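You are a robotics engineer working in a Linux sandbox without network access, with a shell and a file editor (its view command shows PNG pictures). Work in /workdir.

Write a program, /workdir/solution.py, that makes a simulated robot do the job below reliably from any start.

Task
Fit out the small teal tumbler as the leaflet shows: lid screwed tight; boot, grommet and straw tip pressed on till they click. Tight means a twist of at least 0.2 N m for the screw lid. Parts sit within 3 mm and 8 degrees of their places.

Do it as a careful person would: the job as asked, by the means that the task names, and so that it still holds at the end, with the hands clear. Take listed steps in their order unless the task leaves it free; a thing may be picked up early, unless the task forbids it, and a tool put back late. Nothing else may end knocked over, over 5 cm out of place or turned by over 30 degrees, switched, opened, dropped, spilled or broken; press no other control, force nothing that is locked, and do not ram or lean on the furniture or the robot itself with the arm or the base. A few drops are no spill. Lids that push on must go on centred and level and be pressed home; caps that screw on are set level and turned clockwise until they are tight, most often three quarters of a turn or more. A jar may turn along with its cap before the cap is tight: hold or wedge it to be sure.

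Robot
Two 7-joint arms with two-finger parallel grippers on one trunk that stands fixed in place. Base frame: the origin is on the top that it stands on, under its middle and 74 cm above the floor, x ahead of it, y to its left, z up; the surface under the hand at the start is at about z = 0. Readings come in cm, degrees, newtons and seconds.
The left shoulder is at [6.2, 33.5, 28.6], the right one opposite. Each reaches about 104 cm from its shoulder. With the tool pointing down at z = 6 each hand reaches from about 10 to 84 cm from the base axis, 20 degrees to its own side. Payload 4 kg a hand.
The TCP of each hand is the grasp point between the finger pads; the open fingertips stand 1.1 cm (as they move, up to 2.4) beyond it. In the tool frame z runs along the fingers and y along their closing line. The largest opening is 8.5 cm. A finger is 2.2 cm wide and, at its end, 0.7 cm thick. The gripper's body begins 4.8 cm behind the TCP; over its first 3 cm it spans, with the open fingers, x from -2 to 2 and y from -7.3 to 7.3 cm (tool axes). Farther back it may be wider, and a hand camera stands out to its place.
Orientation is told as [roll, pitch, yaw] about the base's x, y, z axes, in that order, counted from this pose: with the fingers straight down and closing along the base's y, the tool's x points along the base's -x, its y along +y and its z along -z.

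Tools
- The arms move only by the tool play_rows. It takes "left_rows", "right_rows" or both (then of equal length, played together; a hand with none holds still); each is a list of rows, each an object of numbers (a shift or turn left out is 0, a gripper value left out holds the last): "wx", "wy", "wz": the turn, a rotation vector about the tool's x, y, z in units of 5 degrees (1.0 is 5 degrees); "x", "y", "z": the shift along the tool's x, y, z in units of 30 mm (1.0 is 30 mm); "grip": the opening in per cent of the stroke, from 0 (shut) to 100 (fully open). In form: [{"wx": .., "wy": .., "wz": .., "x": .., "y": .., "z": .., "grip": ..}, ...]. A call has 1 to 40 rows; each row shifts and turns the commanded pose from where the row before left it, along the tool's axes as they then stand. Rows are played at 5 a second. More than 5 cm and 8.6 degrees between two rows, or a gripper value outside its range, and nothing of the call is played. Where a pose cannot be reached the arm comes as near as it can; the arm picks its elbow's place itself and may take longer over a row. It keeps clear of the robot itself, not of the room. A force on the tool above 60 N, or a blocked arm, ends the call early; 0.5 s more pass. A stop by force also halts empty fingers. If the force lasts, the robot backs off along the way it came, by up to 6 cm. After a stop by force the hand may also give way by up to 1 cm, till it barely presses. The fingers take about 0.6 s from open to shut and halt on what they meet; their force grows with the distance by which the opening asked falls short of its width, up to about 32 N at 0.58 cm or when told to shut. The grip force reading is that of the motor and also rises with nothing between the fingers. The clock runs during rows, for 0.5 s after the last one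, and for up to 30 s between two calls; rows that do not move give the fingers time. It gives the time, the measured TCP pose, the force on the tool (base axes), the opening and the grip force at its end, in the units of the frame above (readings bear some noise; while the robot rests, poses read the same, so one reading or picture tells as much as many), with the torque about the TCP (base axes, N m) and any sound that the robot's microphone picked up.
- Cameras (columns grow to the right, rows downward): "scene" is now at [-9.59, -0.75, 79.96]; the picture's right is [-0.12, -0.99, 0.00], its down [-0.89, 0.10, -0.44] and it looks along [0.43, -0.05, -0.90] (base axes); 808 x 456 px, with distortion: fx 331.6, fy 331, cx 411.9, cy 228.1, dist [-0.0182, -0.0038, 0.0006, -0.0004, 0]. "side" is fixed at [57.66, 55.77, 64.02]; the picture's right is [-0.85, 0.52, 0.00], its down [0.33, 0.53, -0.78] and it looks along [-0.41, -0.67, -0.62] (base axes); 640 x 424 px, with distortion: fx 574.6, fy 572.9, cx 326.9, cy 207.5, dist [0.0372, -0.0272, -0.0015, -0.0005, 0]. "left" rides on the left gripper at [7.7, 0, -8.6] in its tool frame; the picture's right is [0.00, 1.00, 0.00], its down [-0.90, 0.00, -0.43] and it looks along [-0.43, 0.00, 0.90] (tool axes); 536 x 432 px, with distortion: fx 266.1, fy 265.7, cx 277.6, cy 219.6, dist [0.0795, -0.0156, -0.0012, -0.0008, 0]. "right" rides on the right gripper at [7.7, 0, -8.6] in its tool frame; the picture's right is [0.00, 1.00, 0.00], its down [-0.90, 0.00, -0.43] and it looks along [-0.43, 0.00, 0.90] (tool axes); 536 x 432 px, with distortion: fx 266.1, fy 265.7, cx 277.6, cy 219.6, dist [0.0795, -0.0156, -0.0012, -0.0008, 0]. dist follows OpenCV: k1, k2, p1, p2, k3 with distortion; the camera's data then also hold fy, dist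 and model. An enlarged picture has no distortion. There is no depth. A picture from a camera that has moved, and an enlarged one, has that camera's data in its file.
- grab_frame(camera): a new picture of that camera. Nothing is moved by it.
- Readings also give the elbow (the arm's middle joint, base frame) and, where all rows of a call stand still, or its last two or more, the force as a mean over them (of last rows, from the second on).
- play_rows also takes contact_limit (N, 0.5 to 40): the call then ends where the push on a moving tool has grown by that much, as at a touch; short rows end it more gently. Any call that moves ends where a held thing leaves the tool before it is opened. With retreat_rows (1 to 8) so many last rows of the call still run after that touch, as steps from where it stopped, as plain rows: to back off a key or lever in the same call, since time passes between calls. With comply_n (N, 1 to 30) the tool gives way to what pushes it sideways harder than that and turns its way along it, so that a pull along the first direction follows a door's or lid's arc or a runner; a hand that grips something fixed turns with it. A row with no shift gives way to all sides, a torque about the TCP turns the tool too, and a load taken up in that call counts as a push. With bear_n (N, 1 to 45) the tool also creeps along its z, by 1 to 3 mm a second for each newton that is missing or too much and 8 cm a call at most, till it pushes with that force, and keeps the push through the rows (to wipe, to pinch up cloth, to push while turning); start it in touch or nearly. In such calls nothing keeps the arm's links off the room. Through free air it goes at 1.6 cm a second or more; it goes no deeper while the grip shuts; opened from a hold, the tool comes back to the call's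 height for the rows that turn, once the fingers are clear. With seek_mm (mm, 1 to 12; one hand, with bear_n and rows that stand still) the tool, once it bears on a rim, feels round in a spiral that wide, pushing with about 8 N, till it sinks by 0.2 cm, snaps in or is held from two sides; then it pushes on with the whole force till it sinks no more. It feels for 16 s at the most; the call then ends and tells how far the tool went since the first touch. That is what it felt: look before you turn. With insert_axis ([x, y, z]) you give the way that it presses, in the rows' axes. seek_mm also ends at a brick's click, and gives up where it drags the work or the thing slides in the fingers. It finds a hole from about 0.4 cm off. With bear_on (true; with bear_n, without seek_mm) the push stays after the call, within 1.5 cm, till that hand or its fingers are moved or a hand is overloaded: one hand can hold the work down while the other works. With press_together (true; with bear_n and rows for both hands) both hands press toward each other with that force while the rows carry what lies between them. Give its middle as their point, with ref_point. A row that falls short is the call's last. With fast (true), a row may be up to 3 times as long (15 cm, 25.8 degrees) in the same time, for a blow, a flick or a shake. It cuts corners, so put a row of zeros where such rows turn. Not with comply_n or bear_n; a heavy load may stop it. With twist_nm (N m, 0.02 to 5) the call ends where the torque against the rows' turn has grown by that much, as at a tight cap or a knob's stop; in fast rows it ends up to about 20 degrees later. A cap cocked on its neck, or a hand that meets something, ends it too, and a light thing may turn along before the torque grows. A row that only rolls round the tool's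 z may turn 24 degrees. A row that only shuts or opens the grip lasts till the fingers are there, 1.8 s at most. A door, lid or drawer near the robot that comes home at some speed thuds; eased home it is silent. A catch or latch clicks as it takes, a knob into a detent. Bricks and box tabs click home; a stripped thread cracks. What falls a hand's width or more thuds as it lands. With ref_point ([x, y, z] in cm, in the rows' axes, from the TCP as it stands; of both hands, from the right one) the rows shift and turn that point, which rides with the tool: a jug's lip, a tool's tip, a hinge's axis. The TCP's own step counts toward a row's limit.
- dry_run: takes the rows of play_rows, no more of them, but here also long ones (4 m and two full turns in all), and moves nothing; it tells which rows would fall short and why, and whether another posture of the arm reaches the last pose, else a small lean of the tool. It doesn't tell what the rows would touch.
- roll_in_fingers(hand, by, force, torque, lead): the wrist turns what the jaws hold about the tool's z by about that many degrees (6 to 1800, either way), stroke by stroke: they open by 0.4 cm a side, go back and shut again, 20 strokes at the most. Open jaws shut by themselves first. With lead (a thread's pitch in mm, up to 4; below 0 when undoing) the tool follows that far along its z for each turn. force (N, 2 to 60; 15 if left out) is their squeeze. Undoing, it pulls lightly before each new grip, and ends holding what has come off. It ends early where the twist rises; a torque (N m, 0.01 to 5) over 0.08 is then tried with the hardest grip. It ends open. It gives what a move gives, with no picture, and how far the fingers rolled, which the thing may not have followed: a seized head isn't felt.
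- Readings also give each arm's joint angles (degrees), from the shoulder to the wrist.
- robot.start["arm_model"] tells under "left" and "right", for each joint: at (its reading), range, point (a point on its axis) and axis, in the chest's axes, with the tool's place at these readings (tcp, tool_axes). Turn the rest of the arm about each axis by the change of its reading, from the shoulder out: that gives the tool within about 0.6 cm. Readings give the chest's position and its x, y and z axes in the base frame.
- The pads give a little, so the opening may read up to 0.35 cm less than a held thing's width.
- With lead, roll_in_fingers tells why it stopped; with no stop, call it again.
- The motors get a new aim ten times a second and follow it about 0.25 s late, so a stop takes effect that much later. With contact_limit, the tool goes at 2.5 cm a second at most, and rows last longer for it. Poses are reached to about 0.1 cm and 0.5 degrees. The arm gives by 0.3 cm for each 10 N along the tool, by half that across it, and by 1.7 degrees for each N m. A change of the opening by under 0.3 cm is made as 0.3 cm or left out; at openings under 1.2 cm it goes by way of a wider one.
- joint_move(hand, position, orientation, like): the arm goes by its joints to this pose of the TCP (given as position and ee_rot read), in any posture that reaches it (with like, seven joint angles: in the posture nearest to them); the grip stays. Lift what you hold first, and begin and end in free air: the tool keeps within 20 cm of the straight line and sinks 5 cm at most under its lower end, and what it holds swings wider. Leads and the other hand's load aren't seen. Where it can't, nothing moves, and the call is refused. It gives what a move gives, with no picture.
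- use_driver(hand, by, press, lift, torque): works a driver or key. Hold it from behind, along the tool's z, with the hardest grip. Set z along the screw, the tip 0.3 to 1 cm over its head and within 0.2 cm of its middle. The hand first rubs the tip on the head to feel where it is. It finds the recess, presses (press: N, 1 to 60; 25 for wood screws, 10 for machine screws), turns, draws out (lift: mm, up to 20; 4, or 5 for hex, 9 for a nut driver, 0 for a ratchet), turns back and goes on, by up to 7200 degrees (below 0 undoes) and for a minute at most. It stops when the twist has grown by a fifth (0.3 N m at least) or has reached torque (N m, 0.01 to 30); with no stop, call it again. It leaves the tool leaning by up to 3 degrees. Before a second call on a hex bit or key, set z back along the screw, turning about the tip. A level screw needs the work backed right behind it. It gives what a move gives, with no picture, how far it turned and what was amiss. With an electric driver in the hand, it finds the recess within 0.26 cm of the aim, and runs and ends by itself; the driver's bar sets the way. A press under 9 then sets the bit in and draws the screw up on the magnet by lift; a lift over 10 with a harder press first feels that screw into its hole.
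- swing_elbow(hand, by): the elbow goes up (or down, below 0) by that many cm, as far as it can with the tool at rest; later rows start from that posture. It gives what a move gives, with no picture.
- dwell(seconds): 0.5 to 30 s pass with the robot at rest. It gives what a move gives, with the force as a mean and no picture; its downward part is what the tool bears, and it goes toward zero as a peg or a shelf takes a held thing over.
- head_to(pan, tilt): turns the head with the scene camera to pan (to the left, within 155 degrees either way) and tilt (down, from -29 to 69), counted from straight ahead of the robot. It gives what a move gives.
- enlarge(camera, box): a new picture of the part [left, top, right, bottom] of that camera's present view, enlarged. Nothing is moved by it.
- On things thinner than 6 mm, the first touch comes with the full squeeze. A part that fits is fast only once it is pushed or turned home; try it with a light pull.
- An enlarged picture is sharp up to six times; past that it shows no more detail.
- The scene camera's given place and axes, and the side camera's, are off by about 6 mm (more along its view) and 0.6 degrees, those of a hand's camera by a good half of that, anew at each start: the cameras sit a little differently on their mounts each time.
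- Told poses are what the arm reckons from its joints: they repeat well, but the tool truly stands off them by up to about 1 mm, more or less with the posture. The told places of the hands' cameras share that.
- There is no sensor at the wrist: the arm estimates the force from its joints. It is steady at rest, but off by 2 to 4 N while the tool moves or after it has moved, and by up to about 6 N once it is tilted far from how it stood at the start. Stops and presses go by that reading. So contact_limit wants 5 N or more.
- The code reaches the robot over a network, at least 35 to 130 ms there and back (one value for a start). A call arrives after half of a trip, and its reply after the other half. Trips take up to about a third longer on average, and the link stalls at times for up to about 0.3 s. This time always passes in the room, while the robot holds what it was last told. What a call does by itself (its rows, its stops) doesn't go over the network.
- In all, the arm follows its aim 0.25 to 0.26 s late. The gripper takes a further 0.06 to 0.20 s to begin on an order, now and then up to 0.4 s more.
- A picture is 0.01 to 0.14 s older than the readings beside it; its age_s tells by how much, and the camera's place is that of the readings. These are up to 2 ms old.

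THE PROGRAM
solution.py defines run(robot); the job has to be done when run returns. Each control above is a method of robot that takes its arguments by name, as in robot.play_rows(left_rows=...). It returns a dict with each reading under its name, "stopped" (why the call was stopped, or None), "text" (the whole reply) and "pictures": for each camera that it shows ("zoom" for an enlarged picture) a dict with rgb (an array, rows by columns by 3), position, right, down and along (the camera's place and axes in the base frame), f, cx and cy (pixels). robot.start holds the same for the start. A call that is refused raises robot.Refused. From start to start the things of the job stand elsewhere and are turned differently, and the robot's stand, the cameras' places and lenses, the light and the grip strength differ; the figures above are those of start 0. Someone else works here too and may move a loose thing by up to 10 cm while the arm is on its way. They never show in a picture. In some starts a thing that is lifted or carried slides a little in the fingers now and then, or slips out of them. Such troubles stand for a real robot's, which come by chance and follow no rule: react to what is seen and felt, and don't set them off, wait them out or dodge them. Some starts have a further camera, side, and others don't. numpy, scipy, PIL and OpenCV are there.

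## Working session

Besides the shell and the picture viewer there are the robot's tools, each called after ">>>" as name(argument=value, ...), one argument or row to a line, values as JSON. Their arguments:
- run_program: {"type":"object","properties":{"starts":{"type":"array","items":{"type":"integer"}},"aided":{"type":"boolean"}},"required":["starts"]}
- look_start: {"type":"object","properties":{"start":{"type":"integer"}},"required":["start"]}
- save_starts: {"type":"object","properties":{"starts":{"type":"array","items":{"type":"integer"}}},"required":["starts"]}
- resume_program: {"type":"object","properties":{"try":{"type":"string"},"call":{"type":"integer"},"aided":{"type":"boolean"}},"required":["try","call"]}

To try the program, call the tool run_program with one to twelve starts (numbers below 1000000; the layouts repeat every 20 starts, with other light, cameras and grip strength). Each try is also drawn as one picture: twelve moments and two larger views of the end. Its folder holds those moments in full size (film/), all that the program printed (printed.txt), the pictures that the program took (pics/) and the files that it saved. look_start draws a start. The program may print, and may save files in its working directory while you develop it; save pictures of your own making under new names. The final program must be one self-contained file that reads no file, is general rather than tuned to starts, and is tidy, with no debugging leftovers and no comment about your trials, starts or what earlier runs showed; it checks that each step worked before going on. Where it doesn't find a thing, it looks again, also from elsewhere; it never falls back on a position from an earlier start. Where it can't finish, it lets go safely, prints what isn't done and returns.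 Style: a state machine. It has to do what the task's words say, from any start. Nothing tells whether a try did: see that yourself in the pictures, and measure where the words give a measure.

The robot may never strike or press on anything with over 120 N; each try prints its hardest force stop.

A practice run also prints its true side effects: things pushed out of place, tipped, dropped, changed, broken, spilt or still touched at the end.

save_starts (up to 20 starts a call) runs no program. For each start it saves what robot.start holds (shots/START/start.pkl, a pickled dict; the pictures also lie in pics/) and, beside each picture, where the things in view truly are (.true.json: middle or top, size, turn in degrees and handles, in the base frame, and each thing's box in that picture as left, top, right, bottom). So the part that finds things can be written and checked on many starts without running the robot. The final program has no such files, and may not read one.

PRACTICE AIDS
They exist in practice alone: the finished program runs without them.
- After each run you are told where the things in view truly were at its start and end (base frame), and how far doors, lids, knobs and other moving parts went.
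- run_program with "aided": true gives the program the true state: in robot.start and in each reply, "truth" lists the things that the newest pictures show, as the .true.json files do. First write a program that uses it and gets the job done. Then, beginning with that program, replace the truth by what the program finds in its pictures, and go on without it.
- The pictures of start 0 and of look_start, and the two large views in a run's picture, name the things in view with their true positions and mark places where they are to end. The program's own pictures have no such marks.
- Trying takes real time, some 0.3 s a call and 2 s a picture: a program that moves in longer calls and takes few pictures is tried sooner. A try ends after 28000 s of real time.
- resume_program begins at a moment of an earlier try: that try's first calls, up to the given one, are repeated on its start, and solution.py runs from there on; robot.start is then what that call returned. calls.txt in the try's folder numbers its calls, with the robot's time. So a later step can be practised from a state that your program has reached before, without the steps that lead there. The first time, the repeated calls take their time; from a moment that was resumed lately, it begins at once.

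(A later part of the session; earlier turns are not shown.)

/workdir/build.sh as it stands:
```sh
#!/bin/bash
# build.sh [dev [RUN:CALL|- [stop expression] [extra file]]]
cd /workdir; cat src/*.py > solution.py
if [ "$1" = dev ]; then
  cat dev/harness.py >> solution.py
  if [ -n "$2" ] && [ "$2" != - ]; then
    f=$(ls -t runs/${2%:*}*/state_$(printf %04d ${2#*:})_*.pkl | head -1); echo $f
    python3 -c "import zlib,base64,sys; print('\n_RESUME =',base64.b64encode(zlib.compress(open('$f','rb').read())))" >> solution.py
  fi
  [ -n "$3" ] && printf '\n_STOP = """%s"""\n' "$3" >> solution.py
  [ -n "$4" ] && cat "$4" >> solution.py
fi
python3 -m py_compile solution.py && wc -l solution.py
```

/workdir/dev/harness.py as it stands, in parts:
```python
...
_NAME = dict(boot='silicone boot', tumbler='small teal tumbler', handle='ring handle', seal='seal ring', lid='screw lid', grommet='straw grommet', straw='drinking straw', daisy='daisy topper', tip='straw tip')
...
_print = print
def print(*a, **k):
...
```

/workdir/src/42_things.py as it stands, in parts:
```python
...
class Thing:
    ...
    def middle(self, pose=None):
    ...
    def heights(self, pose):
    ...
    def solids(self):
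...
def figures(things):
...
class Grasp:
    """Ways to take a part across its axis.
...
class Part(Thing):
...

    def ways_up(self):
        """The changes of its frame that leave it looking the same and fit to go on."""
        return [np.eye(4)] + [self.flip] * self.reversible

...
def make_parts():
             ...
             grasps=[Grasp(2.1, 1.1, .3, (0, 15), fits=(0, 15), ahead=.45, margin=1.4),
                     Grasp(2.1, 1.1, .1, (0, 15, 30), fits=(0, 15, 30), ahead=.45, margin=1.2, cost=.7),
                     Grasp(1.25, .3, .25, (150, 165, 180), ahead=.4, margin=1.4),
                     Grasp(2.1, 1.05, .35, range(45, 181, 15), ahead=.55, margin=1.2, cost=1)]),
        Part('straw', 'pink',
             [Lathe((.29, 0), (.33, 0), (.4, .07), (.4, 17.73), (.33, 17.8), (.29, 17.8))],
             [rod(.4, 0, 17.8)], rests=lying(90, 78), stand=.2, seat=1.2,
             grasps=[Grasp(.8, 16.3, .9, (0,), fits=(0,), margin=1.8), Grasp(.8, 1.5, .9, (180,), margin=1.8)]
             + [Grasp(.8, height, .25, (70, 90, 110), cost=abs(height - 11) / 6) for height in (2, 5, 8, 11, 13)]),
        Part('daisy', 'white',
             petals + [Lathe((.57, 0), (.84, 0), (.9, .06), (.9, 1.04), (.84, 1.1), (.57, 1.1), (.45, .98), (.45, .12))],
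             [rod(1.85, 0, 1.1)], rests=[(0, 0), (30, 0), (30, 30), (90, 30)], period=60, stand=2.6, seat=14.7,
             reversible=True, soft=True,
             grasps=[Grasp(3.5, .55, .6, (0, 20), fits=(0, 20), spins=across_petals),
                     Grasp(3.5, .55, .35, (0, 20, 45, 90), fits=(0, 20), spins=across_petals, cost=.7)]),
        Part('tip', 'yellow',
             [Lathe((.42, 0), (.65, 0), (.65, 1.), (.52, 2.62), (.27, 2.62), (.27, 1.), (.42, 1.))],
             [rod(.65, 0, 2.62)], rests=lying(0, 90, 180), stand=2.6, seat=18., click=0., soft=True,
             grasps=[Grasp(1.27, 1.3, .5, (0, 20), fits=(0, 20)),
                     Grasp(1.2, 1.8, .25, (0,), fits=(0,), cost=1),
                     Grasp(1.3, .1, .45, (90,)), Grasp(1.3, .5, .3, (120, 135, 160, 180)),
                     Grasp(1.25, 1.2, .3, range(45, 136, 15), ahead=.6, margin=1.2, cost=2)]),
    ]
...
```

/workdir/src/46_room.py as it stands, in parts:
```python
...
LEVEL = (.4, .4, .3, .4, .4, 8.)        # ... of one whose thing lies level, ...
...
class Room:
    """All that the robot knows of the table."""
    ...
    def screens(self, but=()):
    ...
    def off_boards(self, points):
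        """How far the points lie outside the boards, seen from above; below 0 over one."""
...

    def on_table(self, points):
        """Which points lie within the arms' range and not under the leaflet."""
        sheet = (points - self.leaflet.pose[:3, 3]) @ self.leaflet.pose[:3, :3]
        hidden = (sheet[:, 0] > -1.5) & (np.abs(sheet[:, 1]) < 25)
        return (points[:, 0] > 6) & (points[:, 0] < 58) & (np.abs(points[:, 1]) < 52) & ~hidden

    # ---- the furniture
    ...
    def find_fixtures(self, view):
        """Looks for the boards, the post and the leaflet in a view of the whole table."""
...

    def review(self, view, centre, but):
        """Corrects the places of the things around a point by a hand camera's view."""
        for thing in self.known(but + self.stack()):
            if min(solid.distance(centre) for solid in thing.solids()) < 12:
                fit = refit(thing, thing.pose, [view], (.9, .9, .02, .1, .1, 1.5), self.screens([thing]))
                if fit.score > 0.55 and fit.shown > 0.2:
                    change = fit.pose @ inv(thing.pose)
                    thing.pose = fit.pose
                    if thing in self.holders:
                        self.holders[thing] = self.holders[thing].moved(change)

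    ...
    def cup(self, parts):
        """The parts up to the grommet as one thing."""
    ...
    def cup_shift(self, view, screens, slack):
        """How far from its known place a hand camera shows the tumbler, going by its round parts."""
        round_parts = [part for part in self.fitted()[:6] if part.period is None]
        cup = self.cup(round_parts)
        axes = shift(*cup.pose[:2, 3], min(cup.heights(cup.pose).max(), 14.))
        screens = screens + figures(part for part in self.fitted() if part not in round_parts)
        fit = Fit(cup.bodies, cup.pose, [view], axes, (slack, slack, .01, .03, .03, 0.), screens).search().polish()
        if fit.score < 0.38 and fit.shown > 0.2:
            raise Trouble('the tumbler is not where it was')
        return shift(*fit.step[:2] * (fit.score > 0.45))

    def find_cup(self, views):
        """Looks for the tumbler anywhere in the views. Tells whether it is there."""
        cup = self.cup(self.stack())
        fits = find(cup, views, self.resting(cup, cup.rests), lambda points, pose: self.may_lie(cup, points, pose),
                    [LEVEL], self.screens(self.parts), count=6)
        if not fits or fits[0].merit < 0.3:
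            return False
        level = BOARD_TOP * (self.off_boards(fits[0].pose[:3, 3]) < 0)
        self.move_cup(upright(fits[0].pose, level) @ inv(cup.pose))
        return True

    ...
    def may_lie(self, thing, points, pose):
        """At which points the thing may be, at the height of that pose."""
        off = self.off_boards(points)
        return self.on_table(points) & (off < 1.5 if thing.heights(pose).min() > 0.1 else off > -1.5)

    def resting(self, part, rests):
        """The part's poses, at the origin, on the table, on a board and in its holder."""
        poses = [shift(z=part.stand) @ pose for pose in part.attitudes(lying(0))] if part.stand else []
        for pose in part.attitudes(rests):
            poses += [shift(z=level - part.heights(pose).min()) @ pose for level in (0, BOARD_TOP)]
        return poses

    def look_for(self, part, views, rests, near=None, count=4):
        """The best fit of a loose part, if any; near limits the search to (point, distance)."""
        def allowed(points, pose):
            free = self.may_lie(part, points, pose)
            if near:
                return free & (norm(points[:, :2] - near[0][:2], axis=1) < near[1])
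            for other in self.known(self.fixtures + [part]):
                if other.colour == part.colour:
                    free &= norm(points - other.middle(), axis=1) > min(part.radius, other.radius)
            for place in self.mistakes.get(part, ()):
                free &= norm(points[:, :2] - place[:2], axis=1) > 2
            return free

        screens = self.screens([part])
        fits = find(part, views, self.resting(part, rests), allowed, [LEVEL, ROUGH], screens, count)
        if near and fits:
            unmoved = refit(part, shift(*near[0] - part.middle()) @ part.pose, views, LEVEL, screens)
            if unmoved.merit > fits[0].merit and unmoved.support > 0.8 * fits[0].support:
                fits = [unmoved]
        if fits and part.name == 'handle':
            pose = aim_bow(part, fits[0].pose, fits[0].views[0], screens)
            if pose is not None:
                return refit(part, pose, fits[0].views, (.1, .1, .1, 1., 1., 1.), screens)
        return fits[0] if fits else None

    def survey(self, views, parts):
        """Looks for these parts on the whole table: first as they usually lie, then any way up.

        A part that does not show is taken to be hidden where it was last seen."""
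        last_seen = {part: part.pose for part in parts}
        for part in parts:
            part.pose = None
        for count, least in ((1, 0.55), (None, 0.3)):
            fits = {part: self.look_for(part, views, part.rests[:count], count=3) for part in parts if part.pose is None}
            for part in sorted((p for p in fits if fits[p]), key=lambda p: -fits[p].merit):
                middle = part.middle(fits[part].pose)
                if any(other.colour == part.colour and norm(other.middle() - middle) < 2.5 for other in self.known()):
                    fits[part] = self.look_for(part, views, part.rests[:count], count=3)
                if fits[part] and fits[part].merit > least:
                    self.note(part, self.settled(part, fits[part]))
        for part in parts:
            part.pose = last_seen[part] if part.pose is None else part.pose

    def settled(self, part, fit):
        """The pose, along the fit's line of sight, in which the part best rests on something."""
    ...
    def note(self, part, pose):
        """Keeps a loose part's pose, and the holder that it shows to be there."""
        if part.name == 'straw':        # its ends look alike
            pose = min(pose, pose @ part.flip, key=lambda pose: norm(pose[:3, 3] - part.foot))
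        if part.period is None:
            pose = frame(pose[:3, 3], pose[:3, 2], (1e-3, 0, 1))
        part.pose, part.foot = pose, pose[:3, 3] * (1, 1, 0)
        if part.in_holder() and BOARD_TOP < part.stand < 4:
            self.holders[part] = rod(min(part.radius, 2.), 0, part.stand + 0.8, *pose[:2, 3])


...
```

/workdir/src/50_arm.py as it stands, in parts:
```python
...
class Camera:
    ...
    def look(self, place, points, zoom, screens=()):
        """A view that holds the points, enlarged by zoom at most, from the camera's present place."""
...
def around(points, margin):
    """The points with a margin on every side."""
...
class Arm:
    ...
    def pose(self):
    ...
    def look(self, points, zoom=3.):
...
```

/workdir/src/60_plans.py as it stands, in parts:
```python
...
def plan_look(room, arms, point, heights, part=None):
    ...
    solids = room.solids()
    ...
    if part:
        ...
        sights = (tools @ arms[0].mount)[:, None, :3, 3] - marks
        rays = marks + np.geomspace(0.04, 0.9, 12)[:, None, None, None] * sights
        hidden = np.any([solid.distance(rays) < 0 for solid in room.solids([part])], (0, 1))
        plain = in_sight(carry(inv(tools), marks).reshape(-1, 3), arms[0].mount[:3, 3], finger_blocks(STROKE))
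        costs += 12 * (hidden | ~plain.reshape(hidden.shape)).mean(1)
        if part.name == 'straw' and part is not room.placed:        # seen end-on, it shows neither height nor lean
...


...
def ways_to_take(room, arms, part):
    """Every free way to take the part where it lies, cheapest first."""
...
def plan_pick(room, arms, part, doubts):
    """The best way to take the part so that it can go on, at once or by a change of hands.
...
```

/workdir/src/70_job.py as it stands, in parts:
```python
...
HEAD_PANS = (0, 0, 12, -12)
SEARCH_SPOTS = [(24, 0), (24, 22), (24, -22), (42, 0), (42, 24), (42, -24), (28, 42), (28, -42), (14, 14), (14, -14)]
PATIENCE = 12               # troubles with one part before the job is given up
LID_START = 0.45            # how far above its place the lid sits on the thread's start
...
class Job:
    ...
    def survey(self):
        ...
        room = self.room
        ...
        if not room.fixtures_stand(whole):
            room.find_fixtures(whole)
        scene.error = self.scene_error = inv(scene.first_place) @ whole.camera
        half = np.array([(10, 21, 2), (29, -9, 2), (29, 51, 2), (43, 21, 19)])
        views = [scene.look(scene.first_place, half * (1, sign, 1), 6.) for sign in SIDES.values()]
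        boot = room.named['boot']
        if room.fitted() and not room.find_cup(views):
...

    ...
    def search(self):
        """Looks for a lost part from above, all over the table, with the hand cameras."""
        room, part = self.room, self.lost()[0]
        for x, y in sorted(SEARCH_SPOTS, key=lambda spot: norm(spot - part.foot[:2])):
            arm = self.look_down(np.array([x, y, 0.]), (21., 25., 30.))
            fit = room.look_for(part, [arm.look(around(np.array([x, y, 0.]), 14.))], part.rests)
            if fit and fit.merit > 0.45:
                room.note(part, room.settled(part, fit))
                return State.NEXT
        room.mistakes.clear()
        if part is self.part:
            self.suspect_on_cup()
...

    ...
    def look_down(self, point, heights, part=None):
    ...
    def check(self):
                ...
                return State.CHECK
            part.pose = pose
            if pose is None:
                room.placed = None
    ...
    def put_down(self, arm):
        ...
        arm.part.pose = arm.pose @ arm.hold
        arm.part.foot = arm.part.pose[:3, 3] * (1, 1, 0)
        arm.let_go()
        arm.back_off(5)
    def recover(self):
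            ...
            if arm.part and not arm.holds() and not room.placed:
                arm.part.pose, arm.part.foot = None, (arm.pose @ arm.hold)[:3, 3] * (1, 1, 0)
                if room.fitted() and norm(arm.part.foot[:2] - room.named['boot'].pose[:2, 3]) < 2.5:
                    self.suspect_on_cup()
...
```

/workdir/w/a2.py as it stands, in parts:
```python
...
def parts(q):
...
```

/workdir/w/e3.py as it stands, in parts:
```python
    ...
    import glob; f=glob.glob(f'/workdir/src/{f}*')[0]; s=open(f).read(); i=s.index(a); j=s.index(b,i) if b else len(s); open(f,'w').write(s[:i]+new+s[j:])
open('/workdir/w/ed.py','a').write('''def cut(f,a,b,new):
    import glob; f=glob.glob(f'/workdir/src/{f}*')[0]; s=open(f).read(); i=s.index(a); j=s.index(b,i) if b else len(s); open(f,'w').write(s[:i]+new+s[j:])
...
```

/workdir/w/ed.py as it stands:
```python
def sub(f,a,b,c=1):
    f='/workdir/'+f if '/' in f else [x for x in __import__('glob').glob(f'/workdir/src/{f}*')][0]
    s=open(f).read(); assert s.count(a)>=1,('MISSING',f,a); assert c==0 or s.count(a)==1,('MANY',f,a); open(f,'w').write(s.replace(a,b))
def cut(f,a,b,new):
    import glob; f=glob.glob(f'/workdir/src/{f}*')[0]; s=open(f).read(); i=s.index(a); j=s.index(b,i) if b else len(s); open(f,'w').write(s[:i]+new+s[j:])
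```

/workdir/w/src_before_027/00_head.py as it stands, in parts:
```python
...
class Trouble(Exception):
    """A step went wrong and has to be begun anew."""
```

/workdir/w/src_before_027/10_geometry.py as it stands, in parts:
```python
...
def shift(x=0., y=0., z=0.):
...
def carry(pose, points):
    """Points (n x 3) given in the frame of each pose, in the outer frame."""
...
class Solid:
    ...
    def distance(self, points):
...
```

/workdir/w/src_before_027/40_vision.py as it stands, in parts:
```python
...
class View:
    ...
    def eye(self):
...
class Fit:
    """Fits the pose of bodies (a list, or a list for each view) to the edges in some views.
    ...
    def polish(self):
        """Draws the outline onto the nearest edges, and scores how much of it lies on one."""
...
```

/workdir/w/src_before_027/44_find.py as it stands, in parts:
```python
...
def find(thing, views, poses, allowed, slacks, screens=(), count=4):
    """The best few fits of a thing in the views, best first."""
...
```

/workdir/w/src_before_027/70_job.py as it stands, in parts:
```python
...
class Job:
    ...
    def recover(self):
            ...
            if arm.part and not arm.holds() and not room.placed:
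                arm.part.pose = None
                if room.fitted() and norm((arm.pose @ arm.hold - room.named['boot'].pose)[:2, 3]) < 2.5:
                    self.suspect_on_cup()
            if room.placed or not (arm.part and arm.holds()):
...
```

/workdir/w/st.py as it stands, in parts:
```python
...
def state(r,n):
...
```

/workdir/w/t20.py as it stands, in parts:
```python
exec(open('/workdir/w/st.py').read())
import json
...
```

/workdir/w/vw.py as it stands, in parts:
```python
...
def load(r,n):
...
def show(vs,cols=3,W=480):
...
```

View /workdir/w/m.png

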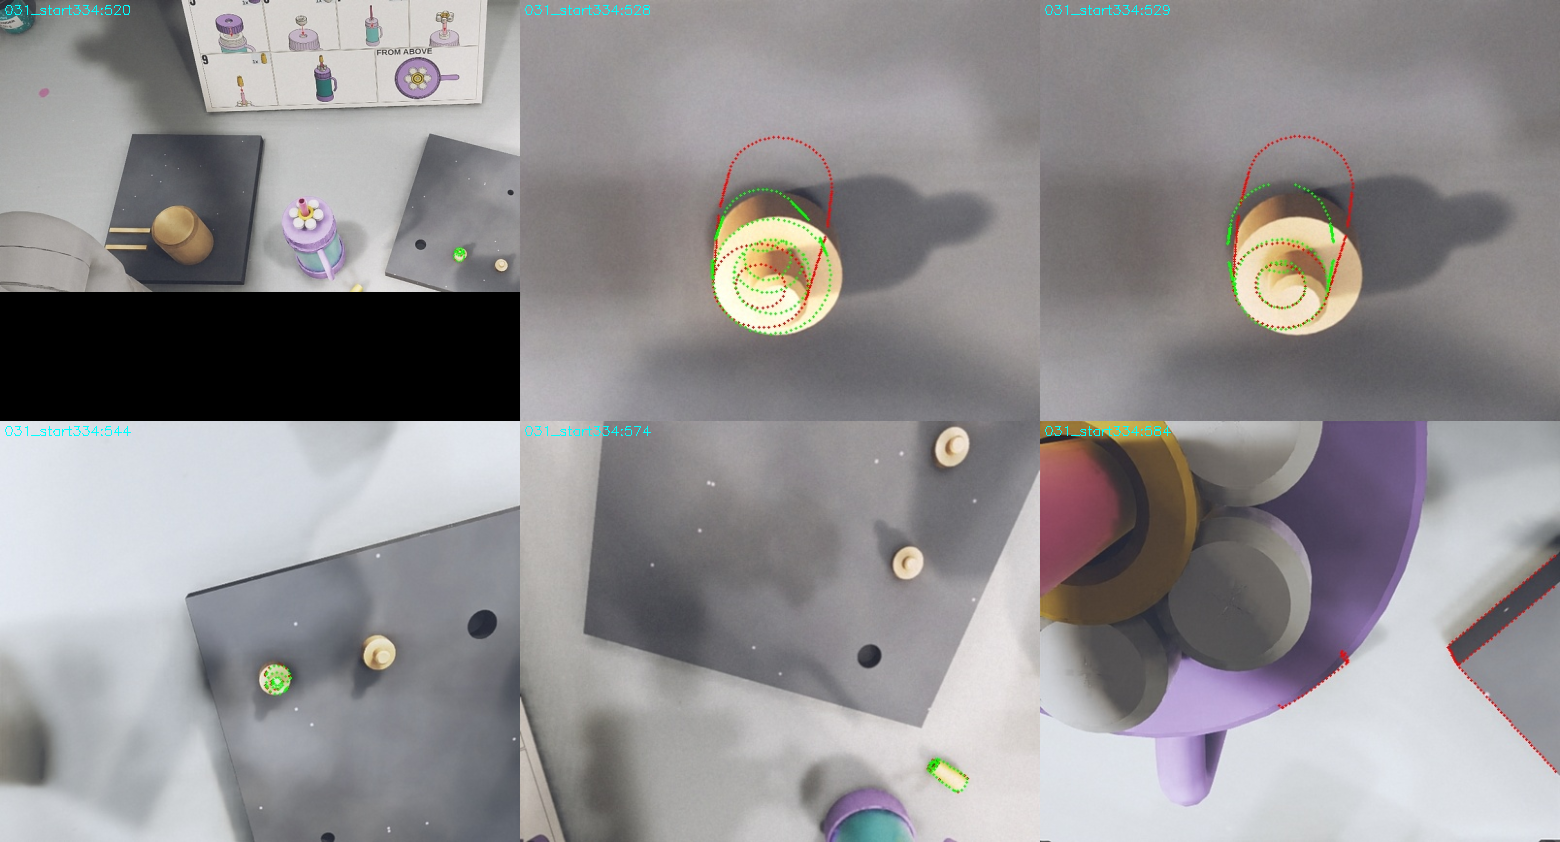

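```bash
cd /workdir; cp -r src w/src_before_032; cat > w/e31.py <<'E'
exec(open('/workdir/w/ed.py').read())
sub('46','''    def on_table(self, points):
        """Which points lie within the arms' range and not under the leaflet."""
        sheet = (points - self.leaflet.pose[:3, 3]) @ self.leaflet.pose[:3, :3]
        hidden = (sheet[:, 0] > -1.5) & (np.abs(sheet[:, 1]) < 25)
        return (points[:, 0] > 6) & (points[:, 0] < 58) & (np.abs(points[:, 1]) < 52) & ~hidden
''','''    def middle(self):
        return np.mean([board.pose[:3, 3] for board in self.boards], 0)

    def in_work_area(self, points):
        """Which points lie round the boards, and not under the leaflet."""
        sheet = (points - self.leaflet.pose[:3, 3]) @ self.leaflet.pose[:3, :3]
        hidden = (sheet[:, 0] > -1.5) & (np.abs(sheet[:, 1]) < 25)
        return (points[:, 0] > 5) & (points[:, 0] < 53) & (np.abs(points[:, 1] - self.middle()[1]) < 43) & ~hidden
''')
sub('46','''    def review(self, view''','''    def align(self, views):
        """Moves the furniture to where the hand cameras, the truer ones, show the boards. Returns the change."""
        fit = Fit(figures(self.boards), np.eye(4), views, shift(*self.middle()), (1.3, 1.3, 0, 0, 0, .7),
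                  self.screens(self.boards)).search().polish()
        change = fit.pose if fit.score > 0.35 else np.eye(4)
        for thing in self.fixtures:
            thing.pose = change @ thing.pose
        return change

    def review(self, view''')
cut('46','''        fit = Fit(cup.bodies, cup.pose, [view], axes''','''    def find_cup''','''        for play, least in ((slack, 0.38), (1.5, 0.55)):
            fit = Fit(cup.bodies, cup.pose, [view], axes, (play, play, .01, .03, .03, 0.), screens).search().polish()
            if fit.score > least or fit.shown < 0.2 and play == slack:
                return shift(*fit.step[:2] * (fit.score > 0.45))
        raise Trouble('the tumbler is not where it was')

''')
sub('46','''        fits = find(cup, views, self.resting(cup, cup.rests), lambda points, pose: self.may_lie(cup, points, pose),
                    [LEVEL], self.screens(self.parts), count=6)
''','''        fits = find(cup, views, self.resting(cup, cup.rests),
                    lambda points, pose: self.may_lie(cup, points, pose) & self.in_work_area(points),
                    [LEVEL], self.screens(self.parts), count=6)
''')
sub('46','''        return self.on_table(points) & (off < 1.5 if thing.heights(pose).min() > 0.1 else off > -1.5)
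''','''        return off < 1.5 if thing.heights(pose).min() > 0.1 else off > -1.5
''')
sub('46','''                return free & (norm(points[:, :2] - near[0][:2], axis=1) < near[1])
''','''                return free & (norm(points[:, :2] - near[0][:2], axis=1) < near[1])
            free &= self.in_work_area(points)
''')
sub('46','''        if near and fits:
''','''        fits = [fit for fit in fits if fit.merit > 0.62 or not self.on_peg(part.middle(fit.pose))]
        if near and fits:
''')
sub('46','''    def resting(self''','''    def on_peg(self, point):
        """Is the point on a holder? An empty one resembles the small parts."""
        return any(norm(point[:2] - solid.pose[:2, 3]) < 1.3 for solid in self.holders.values())

    def resting(self''')
sub('46','''        part.pose, part.foot = pose, pose[:3, 3] * (1, 1, 0)
''','''        part.pose = pose
''')
sub('46','''            fits = {part: self.look_for(part, views, part.rests[:count], count=3) for part in parts if part.pose is None}
''','''            fits = {part: self.look_for(part, views, part.rests[:count]) for part in parts if part.pose is None}
''')
sub('46','''self.look_for(part, views, part.rests[:count], count=3)''','''self.look_for(part, views, part.rests[:count])''')
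sub('70','''            room.find_fixtures(whole)
''','''            room.find_fixtures(whole)
            boards = sorted(room.boards, key=lambda board: -board.pose[1, 3])
            views = [arm.look(around(board.middle(), 15.)) for arm, board in zip(self.arms, boards)]
            whole.camera = room.align(views) @ whole.camera
''')
sub('70','''SEARCH_SPOTS = [(24, 0), (24, 22), (24, -22), (42, 0), (42, 24), (42, -24), (28, 42), (28, -42), (14, 14), (14, -14)]
''','''SEARCH_SPOTS = [(x, y, 0) for x in (18, 38) for y in (-32, -16, 0, 16, 32)]       # y from between the boards
''')
sub('70','''        for x, y in sorted(SEARCH_SPOTS, key=lambda spot: norm(spot - part.foot[:2])):
            arm = self.look_down(np.array([x, y, 0.]), (21., 25., 30.))
            fit = room.look_for(part, [arm.look(around(np.array([x, y, 0.]), 14.))], part.rests)
''','''        spots = list(SEARCH_SPOTS + room.middle() * (0, 1, 0)) + [part.foot] * part.foot.any().item()
        for spot in sorted(spots, key=lambda spot: norm(spot - part.foot)):
            arm = self.look_down(spot, (21., 25., 30.))
            fit = room.look_for(part, [arm.look(around(spot, 14.))], part.rests, count=6)
''')
sub('70','''        room.note(part, room.settled(part, fit))
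        if norm(part.middle() - middle) > 3:
''','''        room.note(part, room.settled(part, fit))
        part.mark(part.pose)
        if norm(part.middle() - middle) > 3:
''')
sub('70','''        arm.part.foot = arm.part.pose[:3, 3] * (1, 1, 0)
''','''        arm.part.mark(arm.part.pose)
''')
sub('70','''                arm.part.pose, arm.part.foot = None, (arm.pose @ arm.hold)[:3, 3] * (1, 1, 0)
''','''                arm.part.pose = None
                arm.part.mark(arm.pose @ arm.hold)
''')
sub('42','''    def ways_up(self):''','''    def mark(self, pose):
        self.foot = pose[:3, 3] * (1, 1, 0)

    def ways_up(self):''')
sub('60','''        rays = marks + np.geomspace(0.04, 0.9, 12)[:, None, None, None] * sights
        hidden = np.any([solid.distance(rays) < 0 for solid in room.solids([part])], (0, 1))
''','''        along = np.linspace(0.03, 0.9, 24)[:, None, None]
        rays = marks + along[..., None] * sights
        hidden = np.any([solid.distance(rays) < along for solid in room.solids([part])
                         if solid.distance(point) < 18], (0, 1))
''')
sub('60','''        costs += 12 * (hidden | ~plain.reshape(hidden.shape)).mean(1)''','''        costs += 12 * (hidden | ~plain.reshape(sights.shape[:2])).mean(1)''')
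E
python3 w/e31.py; grep -n "on_table" src/*; w/lg.sh 031_start334 0 9999 | grep -n -B12 -A3 "!! seal" | cut -c1-190 | head -120
```

```text
137-     look_for 0.82 seal at [18.65 37.81 2.87] err [0.05 0.11 -0.03] tilt 0.0/0
138-     fit settled:seal score 0.55 shown 1.00 step [-0.15 0.03 0.] [-0. 0. -0.]
139-     fit settled:seal score 0.84 shown 1.00 step [-0. -0. -0.] [0. -0. 0.]
140-   after inspect cpu 2.1: seal at [18.72 37.87 2.94] err [0.12 0.17 0.04] tilt 0.0/0
141-== pick seal [154]
142-  163 look right
143-     fit pick:seal score 0.94 shown 0.83 step [-0.03 -0.11 -0.02] [0. -0.01 -0.]
144-  166 r grip0.0 t=287.2 p=[20.1,36.38,5.28] r=[0.0,-0.1,-133.3] F=[-0.3,3.6,3.1] w=1.12 T[18.7,37.8,3.0]/2 T[17.2,12.1,6.8]/0
145-   after pick cpu 0.6: seal at [18.69 37.77 6.97] err [-0.01 -0.03 -0.03] tilt 0.0/2
146-== line_up seal [167]
147-  169 r joint t=293.2 p=[22.43,33.8,14.72] r=[-0.1,0.7,-111.2] F=[3.1,2.0,3.4] w=0.0 T[24.3,32.9,2.2]/0 T[17.2,12.1,6.8]/0 stopped (right hand): the held thing left the tool; the command
148-   after line_up cpu 0.5: seal at [20.6 34.58 12.37] err [-3.7 1.68 10.17] tilt 0.8/0
149:!! seal: the right arm was stopped: stopped (right hand): the held thing left the tool; the commanded pose is now the measured one
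150-== recover seal [169]
151-== survey seal [171]
152-  178 look scene
--
179-   after inspect cpu 2.1: seal at [24.4 32.96 2.22] err [0.1 0.06 0.02] tilt 0.0/0
180-== pick seal [187]
181-  190 look right
182-     fit pick:seal score 0.94 shown 0.83 step [-0.02 0. -0.01] [0. -0. -0.]
183-  193 r grip0.0 t=340.4 p=[25.83,31.56,4.53] r=[0.2,0.0,-134.1] F=[3.1,4.2,2.8] w=1.08 T[24.4,33.0,2.3]/3 T[17.2,12.1,6.8]/0
184-   after pick cpu 0.4: seal at [24.35 32.98 6.26] err [-0.05 -0.02 -0.14] tilt 0.0/3
185-== line_up seal [194]
186-  198 look right
187-     fit see_hold score 0.78 shown 0.68 step [0.06 -0.02 -0.] [-0.86 -1.94 0.14]
188-     fit see_hold score 0.77 shown 0.68 step [0.07 -0.02 -0.04] [-1.14 -1.93 0.36]
189-     fit cup_shift score 0.26 shown 0.36 step [1.36 -0.13 0.] [0. 0. -0.]
190-   after line_up cpu 0.5: seal at [15.63 12.29 18.] err [0.03 0.09 -0.1] tilt 1.9/2
191:!! seal: the tumbler is not where it was
192-== recover seal [198]
193-== survey seal [199]
194-  206 look scene
--
206-     fit settled:tip score 0.82 shown 1.00 step [0. 0. 0.] [0. 0. 0.]
207-     fit settled:straw score 0.78 shown 0.89 step [-0.05 -0.04 -0.] [0. -0. -0.]
208-     fit settled:grommet score 0.74 shown 1.00 step [0. -0.01 -0.] [0. -0. -0.]
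209-     fit settled:grommet score 0.73 shown 0.94 step [-0. -0.01 -0.] [0. -0. -0.]
210-     fit settled:daisy score 0.64 shown 1.00 step [-0. -0. -0.] [0. -0. -0.06]
211-     fit settled:daisy score 0.64 shown 1.00 step [-0. -0. -0.] [0. -0. -0.05]
212-== line_up seal [208]
213-  214 look right
214-     fit see_hold score 0.76 shown 0.70 step [0.02 -0. -0.01] [-1.97 0.1 -0.4]
215-     fit see_hold score 0.78 shown 0.69 step [0.04 0.01 -0.07] [-2.39 0.36 0.07]
216-     fit cup_shift score 0.27 shown 0.33 step [1.26 0.18 0.] [-0. -0. -0.]
217-   after line_up cpu 0.3: seal at [15.5 11.96 17.94] err [-0. 0.06 -0.06] tilt 2.1/3
218:!! seal: the tumbler is not where it was
219-== recover seal [214]
220-== survey seal [215]
221-  222 look scene
```

```bash
cd /workdir; cat > w/e32.py <<'E'
exec(open('/workdir/w/ed.py').read())
sub('42','''for height in (2, 5, 8, 11, 13)]),''','''
                for height in (1.3, 3, 5, 8, 11, 13, 16.5)]),''')
sub('42','''cost=abs(height - 11) / 6) \n''','''cost=abs(height - 11) / 6)\n''')
sub('42','''fits=(0, 20), spins=across_petals, cost=.7)]),''','''fits=(0, 20), spins=across_petals, cost=.7),
                     Grasp(3.5, .55, .2, (20, 35, 50), fits=(20, 35), spins=across_petals, ahead=.6, cost=2)]),''')
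E
python3 w/e32.py; ls runs/031_start329/state_04[6-9]* runs/031_start330/state_04[3-9]*; cat > w/t23.py <<'E'
exec(open('/workdir/w/st.py').read())
for r,n in (('031_start329',489),('031_start330',446)):
    job=state(r,n); p=job.part; print(p.name,p.middle(),p.pose[:3,2],job.room.named['boot'].pose[:3,3],[b.pose[:2,3] for b in job.room.boards],job.room.off_boards(carry(p.pose,np.array([[0,0,0],[0,0,p.top]]))))
    t=time.time(); W=ways_to_take(job.room,job.arms,p); print(len(W),[(w.arm.side,p.grasps.index(w.grasp),round(w.cost,1),w.fits) for w in W[:5]],time.time()-t)
    w=plan_pick(job.room,job.arms,p,[]); print(w and (w.cost,w.fits))
E
python3 w/t23.py; w/lg.sh 031_start330 425 520 | cut -c1-180 | grep -v "fit settled\|fit refit" | head -70
```

```text
runs/031_start329/state_0467_check.pkl
runs/031_start329/state_0475_survey.pkl
runs/031_start329/state_0483_inspect.pkl
runs/031_start329/state_0483_next.pkl
runs/031_start329/state_0489_pick.pkl
runs/031_start329/state_0489_recover.pkl
runs/031_start329/state_0491_survey.pkl
runs/031_start329/state_0499_inspect.pkl
runs/031_start329/state_0499_next.pkl
runs/031_start330/state_0431_survey.pkl
runs/031_start330/state_0441_inspect.pkl
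runs/031_start330/state_0441_next.pkl
runs/031_start330/state_0446_pick.pkl
runs/031_start330/state_0446_recover.pkl
runs/031_start330/state_0448_survey.pkl
runs/031_start330/state_0456_inspect.pkl
runs/031_start330/state_0456_next.pkl
runs/031_start330/state_0462_pick.pkl
runs/031_start330/state_0469_recover.pkl
runs/031_start330/state_0471_survey.pkl
runs/031_start330/state_0481_inspect.pkl
runs/031_start330/state_0481_next.pkl
runs/031_start330/state_0486_pick.pkl
runs/031_start330/state_0486_recover.pkl
runs/031_start330/state_0488_survey.pkl
runs/031_start330/state_0496_inspect.pkl
runs/031_start330/state_0496_next.pkl
daisy [28.35  6.81  0.57] [-0.  0.  1.] [27.18 -0.85  0.  ] [array([32.57, 20.48]), array([ 31.9 , -21.53])] [4.59 4.59]
22 [('right', 2, 15.9, True), ('right', 2, 16.1, True), ('left', 2, 16.3, True), ('left', 2, 16.4, True), ('left', 2, 16.7, True)] 0.1345984935760498
(15.222852562821164, True)
straw [ 27.06 -10.52   0.4 ] [-0.97  0.25  0.  ] [30.66  1.46  0.  ] [array([32.1 , 21.03]), array([ 31.11, -21.81])] [0.91 4.61]
4 [('left', 8, 20.8, False), ('right', 8, 21.1, False), ('left', 8, 21.2, False), ('right', 8, 22.0, False)] 0.2731919288635254
(20.525084167003985, False)
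  429 look left
     fit pick:straw score 0.42 shown 0.94 step [0.1 0.38 0.] [-0. -0. -0.06]
   after pick cpu 0.6: straw at [27.19 -11.19 2.2] err [0.19 -0.59 1.8] tilt 90.0/90
!! straw: it has moved
== recover straw [429]
== survey straw [431]
  439 look scene
     fit <genexpr>:board score 0.95 shown 1.00 step [0.06 0.03 0.] [0.01 -0. 0.04]
     fit <genexpr>:board score 0.94 shown 0.76 step [0.04 0.08 -0.] [0.01 0.05 -0.08]
  440 look scene
  441 look scene
     look_for 0.74 straw at [26.22 -10.28 2.15] err [-0.78 0.32 1.75] tilt 87.0/90
     look_for 0.70 daisy at [25.3 -20.47 3.12] err [-0. 0.03 -0.08] tilt 2.8/0
     look_for 0.74 tip at [24.01 -25.78 3.91] err [0.01 0.02 0.01] tilt 1.9/0
== inspect straw [441]
  446 look right
     fit look_for:straw score 0.84 shown 1.00 step [0.02 -0.01 -0.04] [0. 0.01 -0.56]
     look_for 0.81 straw at [27.07 -10.53 0.38] err [0.07 0.07 -0.02] tilt 90.2/90
   after inspect cpu 2.6: straw at [27.06 -10.52 0.4] err [0.06 0.08 -0.] tilt 90.0/90
== pick straw [446]
   after pick cpu 0.2: straw at [27.06 -10.52 0.4] err [0.06 0.08 -0.] tilt 90.0/90
!! straw: no hand can take it
== recover straw [446]
== survey straw [448]
  454 look scene
     fit <genexpr>:board score 0.95 shown 1.00 step [0.04 0.01 0.01] [0.02 -0.01 0.03]
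     fit <genexpr>:board score 0.86 shown 1.00 step [0.08 -0.01 -0.] [0. -0. -0.21]
  455 look scene
  456 look scene
     look_for 0.71 straw at [26.13 -10.34 2.19] err [-0.87 0.26 1.79] tilt 93.1/90
     look_for 0.68 daisy at [25.23 -20.49 3.15] err [-0.07 0.01 -0.05] tilt 0.0/0
     look_for 0.80 tip at [23.82 -25.76 3.91] err [-0.18 0.04 0.01] tilt 4.7/0
== inspect straw [456]
  462 look left
     fit look_for:straw score 0.65 shown 0.93 step [0.04 0.01 -0.01] [0. 0.01 0.05]
     look_for 0.65 straw at [27.73 -11.21 1.43] err [0.73 -0.61 1.03] tilt 77.8/90
   after inspect cpu 2.8: straw at [27.73 -11.21 1.43] err [0.73 -0.61 1.03] tilt 77.8/90
== pick straw [462]
  469 look left
     fit pick:straw score 0.38 shown 1.00 step [-0.23 0.14 -0.] [-0.71 0.16 -3.39]
   after pick cpu 0.7: straw at [27.73 -11.21 1.43] err [0.73 -0.61 1.03] tilt 77.8/90
!! straw: it has moved
== recover straw [469]
== survey straw [471]
  479 look scene
     fit <genexpr>:board score 0.95 shown 1.00 step [0.04 -0.01 0.01] [0.03 -0.02 -0.06]
     fit <genexpr>:board score 0.93 shown 0.90 step [0.02 0.04 -0.01] [0.01 0.02 0.03]
  480 look scene
  481 look scene
     look_for 0.73 straw at [26.91 -10.52 0.52] err [-0.09 0.08 0.12] tilt 90.7/90
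     look_for 0.73 daisy at [25.25 -20.49 3.12] err [-0.05 0.01 -0.08] tilt 0.0/0
     look_for 0.80 tip at [23.83 -25.77 3.89] err [-0.17 0.03 -0.01] tilt 5.0/0
== inspect straw [481]
  486 look right
     fit look_for:straw score 0.65 shown 1.00 step [0.15 -0.03 -0.01] [0. 0.01 -0.49]
     look_for 0.68 straw at [27.41 -10.69 0.31] err [0.41 -0.09 -0.09] tilt 94.0/90
   after inspect cpu 2.4: straw at [27.15 -10.58 0.4] err [0.15 0.02 -0.] tilt 90.0/90
== pick straw [486]
   after pick cpu 0.2: straw at [27.15 -10.58 0.4] err [0.15 0.02 -0.] tilt 90.0/90
!! straw: no hand can take it
== recover straw [486]
== survey straw [488]
  494 look scene
     fit <genexpr>:board score 0.95 shown 1.00 step [0.05 -0.01 0.01] [0.03 -0.02 0.02]
     fit <genexpr>:board score 0.94 shown 1.00 step [-0. 0.04 -0.02] [0.03 0.01 0.23]
  495 look scene
  496 look scene
     look_for 0.73 straw at [26.95 -10.53 0.51] err [-0.05 0.07 0.11] tilt 90.8/90
     look_for 0.71 daisy at [25.3 -20.51 3.12] err [0. -0.01 -0.08] tilt 0.0/0
     look_for 0.76 tip at [23.89 -25.78 3.89] err [-0.11 0.02 -0.01] tilt 4.9/0
```

```bash
cd /workdir; w/lg.sh 031_start329 0 520 | grep -n -A8 "== inspect daisy" | grep "look \|look_for\|inspect" | cut -c1-150; w/lg.sh 031_start326 0 999 | grep -n -A8 "== inspect daisy" | grep "look \|look_for\|inspect" | cut -c1-150
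```

```text
394:== inspect daisy [433]
395-  436 look left
396-     fit look_for:daisy score 0.75 shown 1.00 step [0.13 0.1 0.09] [0.01 -0.03 -0.29]
397-     look_for 0.75 daisy at [26.02 -20.43 3.22] err [0.12 0.07 0.02] tilt 0.5/0
398-  437 look left
399-     fit look_for:daisy score 0.84 shown 1.00 step [-0. 0.02 0.01] [-0.01 0.02 -0.31]
400-     look_for 0.78 daisy at [26.02 -20.41 3.23] err [0.12 0.09 0.03] tilt 0.1/0
456:== inspect daisy [483]
457-  488 look left
458-     fit look_for:daisy score 0.70 shown 1.00 step [0.11 -0.06 0.01] [0. 0.01 -0.2]
459-     look_for 0.58 daisy at [28.33 6.83 0.56] err [0.03 -0.07 -0.04] tilt 0.0/180
460-  489 look left
461-     fit look_for:daisy score 0.92 shown 1.00 step [0.04 0.03 0.06] [0.14 -0.11 -0.21]
462-     look_for 0.72 daisy at [28.37 6.86 0.61] err [0.07 -0.04 0.01] tilt 0.2/180
464-   after inspect cpu 7.7: daisy at [28.35 6.81 0.57] err [0.05 -0.09 -0.03] tilt 0.0/180
480:== inspect daisy [499]
481-  505 look left
482-     fit look_for:daisy score 0.71 shown 1.00 step [0.11 -0.01 0.05] [0.01 -0.01 0.54]
483-     look_for 0.65 daisy at [28.38 6.92 0.78] err [0.08 0.02 0.18] tilt 2.1/180
484-  506 look left
485-     fit look_for:daisy score 0.90 shown 1.00 step [-0.03 -0.08 -0.15] [-0.01 -0.1 0.48]
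486-     look_for 0.83 daisy at [28.35 6.84 0.63] err [0.05 -0.06 0.03] tilt 0.2/180
488-   after inspect cpu 7.9: daisy at [28.34 6.82 0.56] err [0.04 -0.08 -0.04] tilt 0.0/180
504:== inspect daisy [517]
405:== inspect daisy [449]
406-  453 look left
407-     fit look_for:daisy score 0.75 shown 1.00 step [-0.07 0.03 0.16] [0. -0.01 0.13]
408-     look_for 0.75 daisy at [22.41 -25.82 3.33] err [-0.19 -0.02 0.13] tilt 0.8/0
409-  454 look left
410-     fit look_for:daisy score 0.81 shown 1.00 step [0.04 -0.01 -0.04] [0.09 0.13 0.12]
411-     look_for 0.77 daisy at [22.45 -25.83 3.28] err [-0.15 -0.03 0.08] tilt 0.5/0
```

```bash
cd /workdir; python3 w/fm.py 3 520 031_start329:p437,p489,p506
```

```text
(no output)
```

View /workdir/w/m.png

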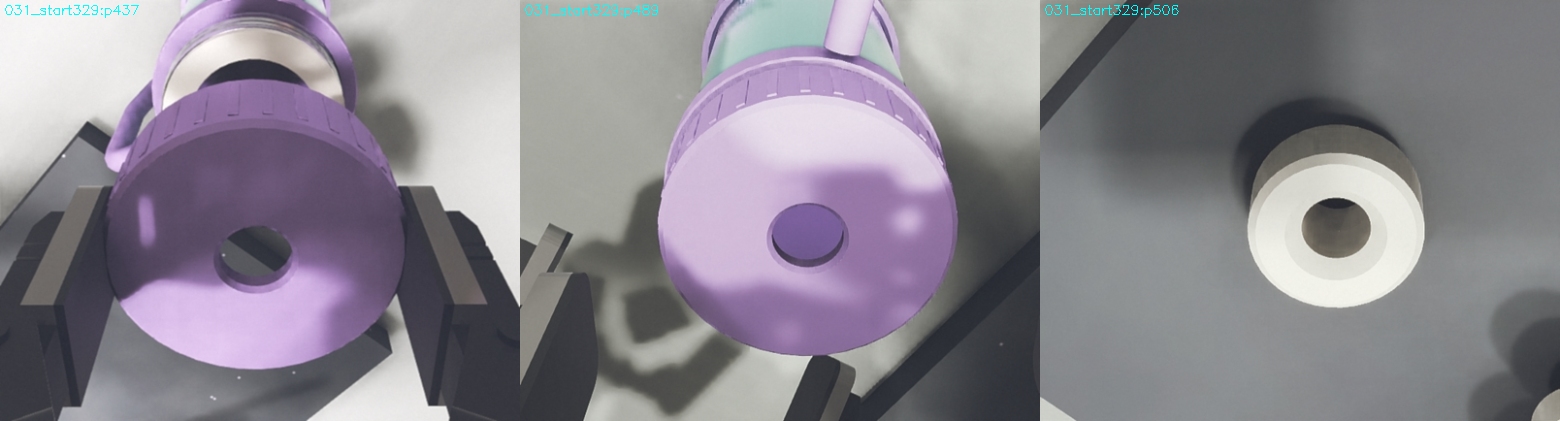

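```bash
cd /workdir; cat > w/t24.py <<'E'
exec(open('/workdir/w/vw.py').read())
show([load('031_start329',n)[0] for n in (437,489,506)],3,520)
E
python3 w/t24.py
```

```text
(no output)
```

View /workdir/w/m.png

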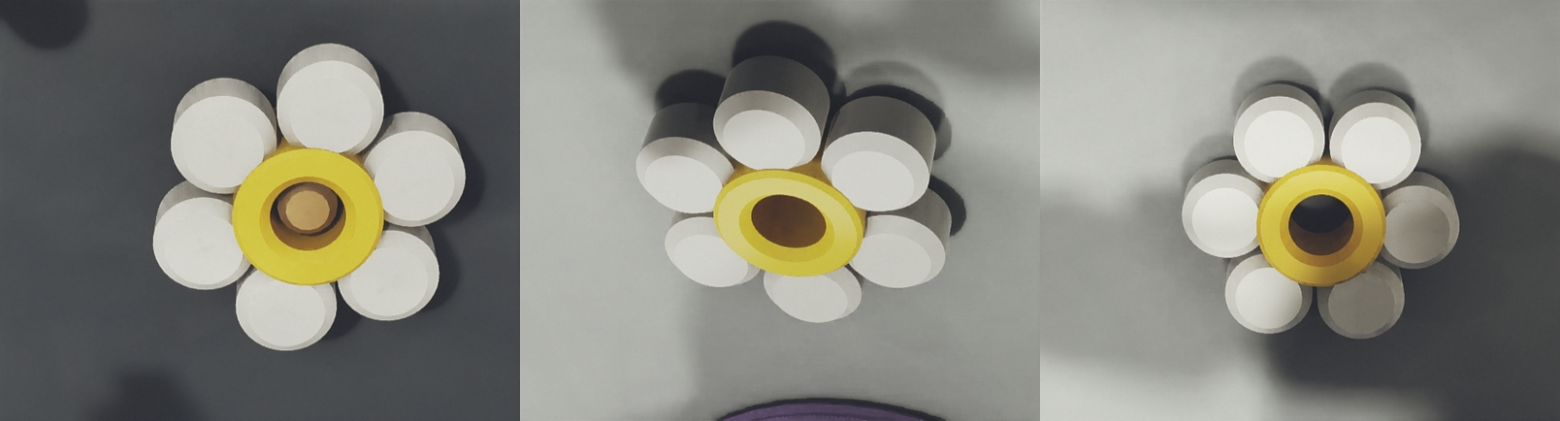

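```bash
cd /workdir; cat > w/x.py <<'E'

_al = Room.align
def _a(self, views):
    def e(): return [np.round(min((b.pose[:2, 3] - _T[n]['centre'][:2] for n in ('cup parts board', 'lid parts board')), key=norm), 2).tolist() for b in self.boards]
    a = e(); c = _al(self, views); _print('align', a, '->', e()); return c
Room.align = _a
_sv = Room.survey
def _s2(self, views, parts):
    _sv(self, views, parts); _print('parts', [np.round(norm((p.middle() - _T[_NAME[p.name]]['centre'])[:2]), 1).item() if p.pose is not None else None for p in parts])
Room.survey = _s2
E
./build.sh dev - "name == 'next'" w/x.py
```

```text
2516 solution.py
```

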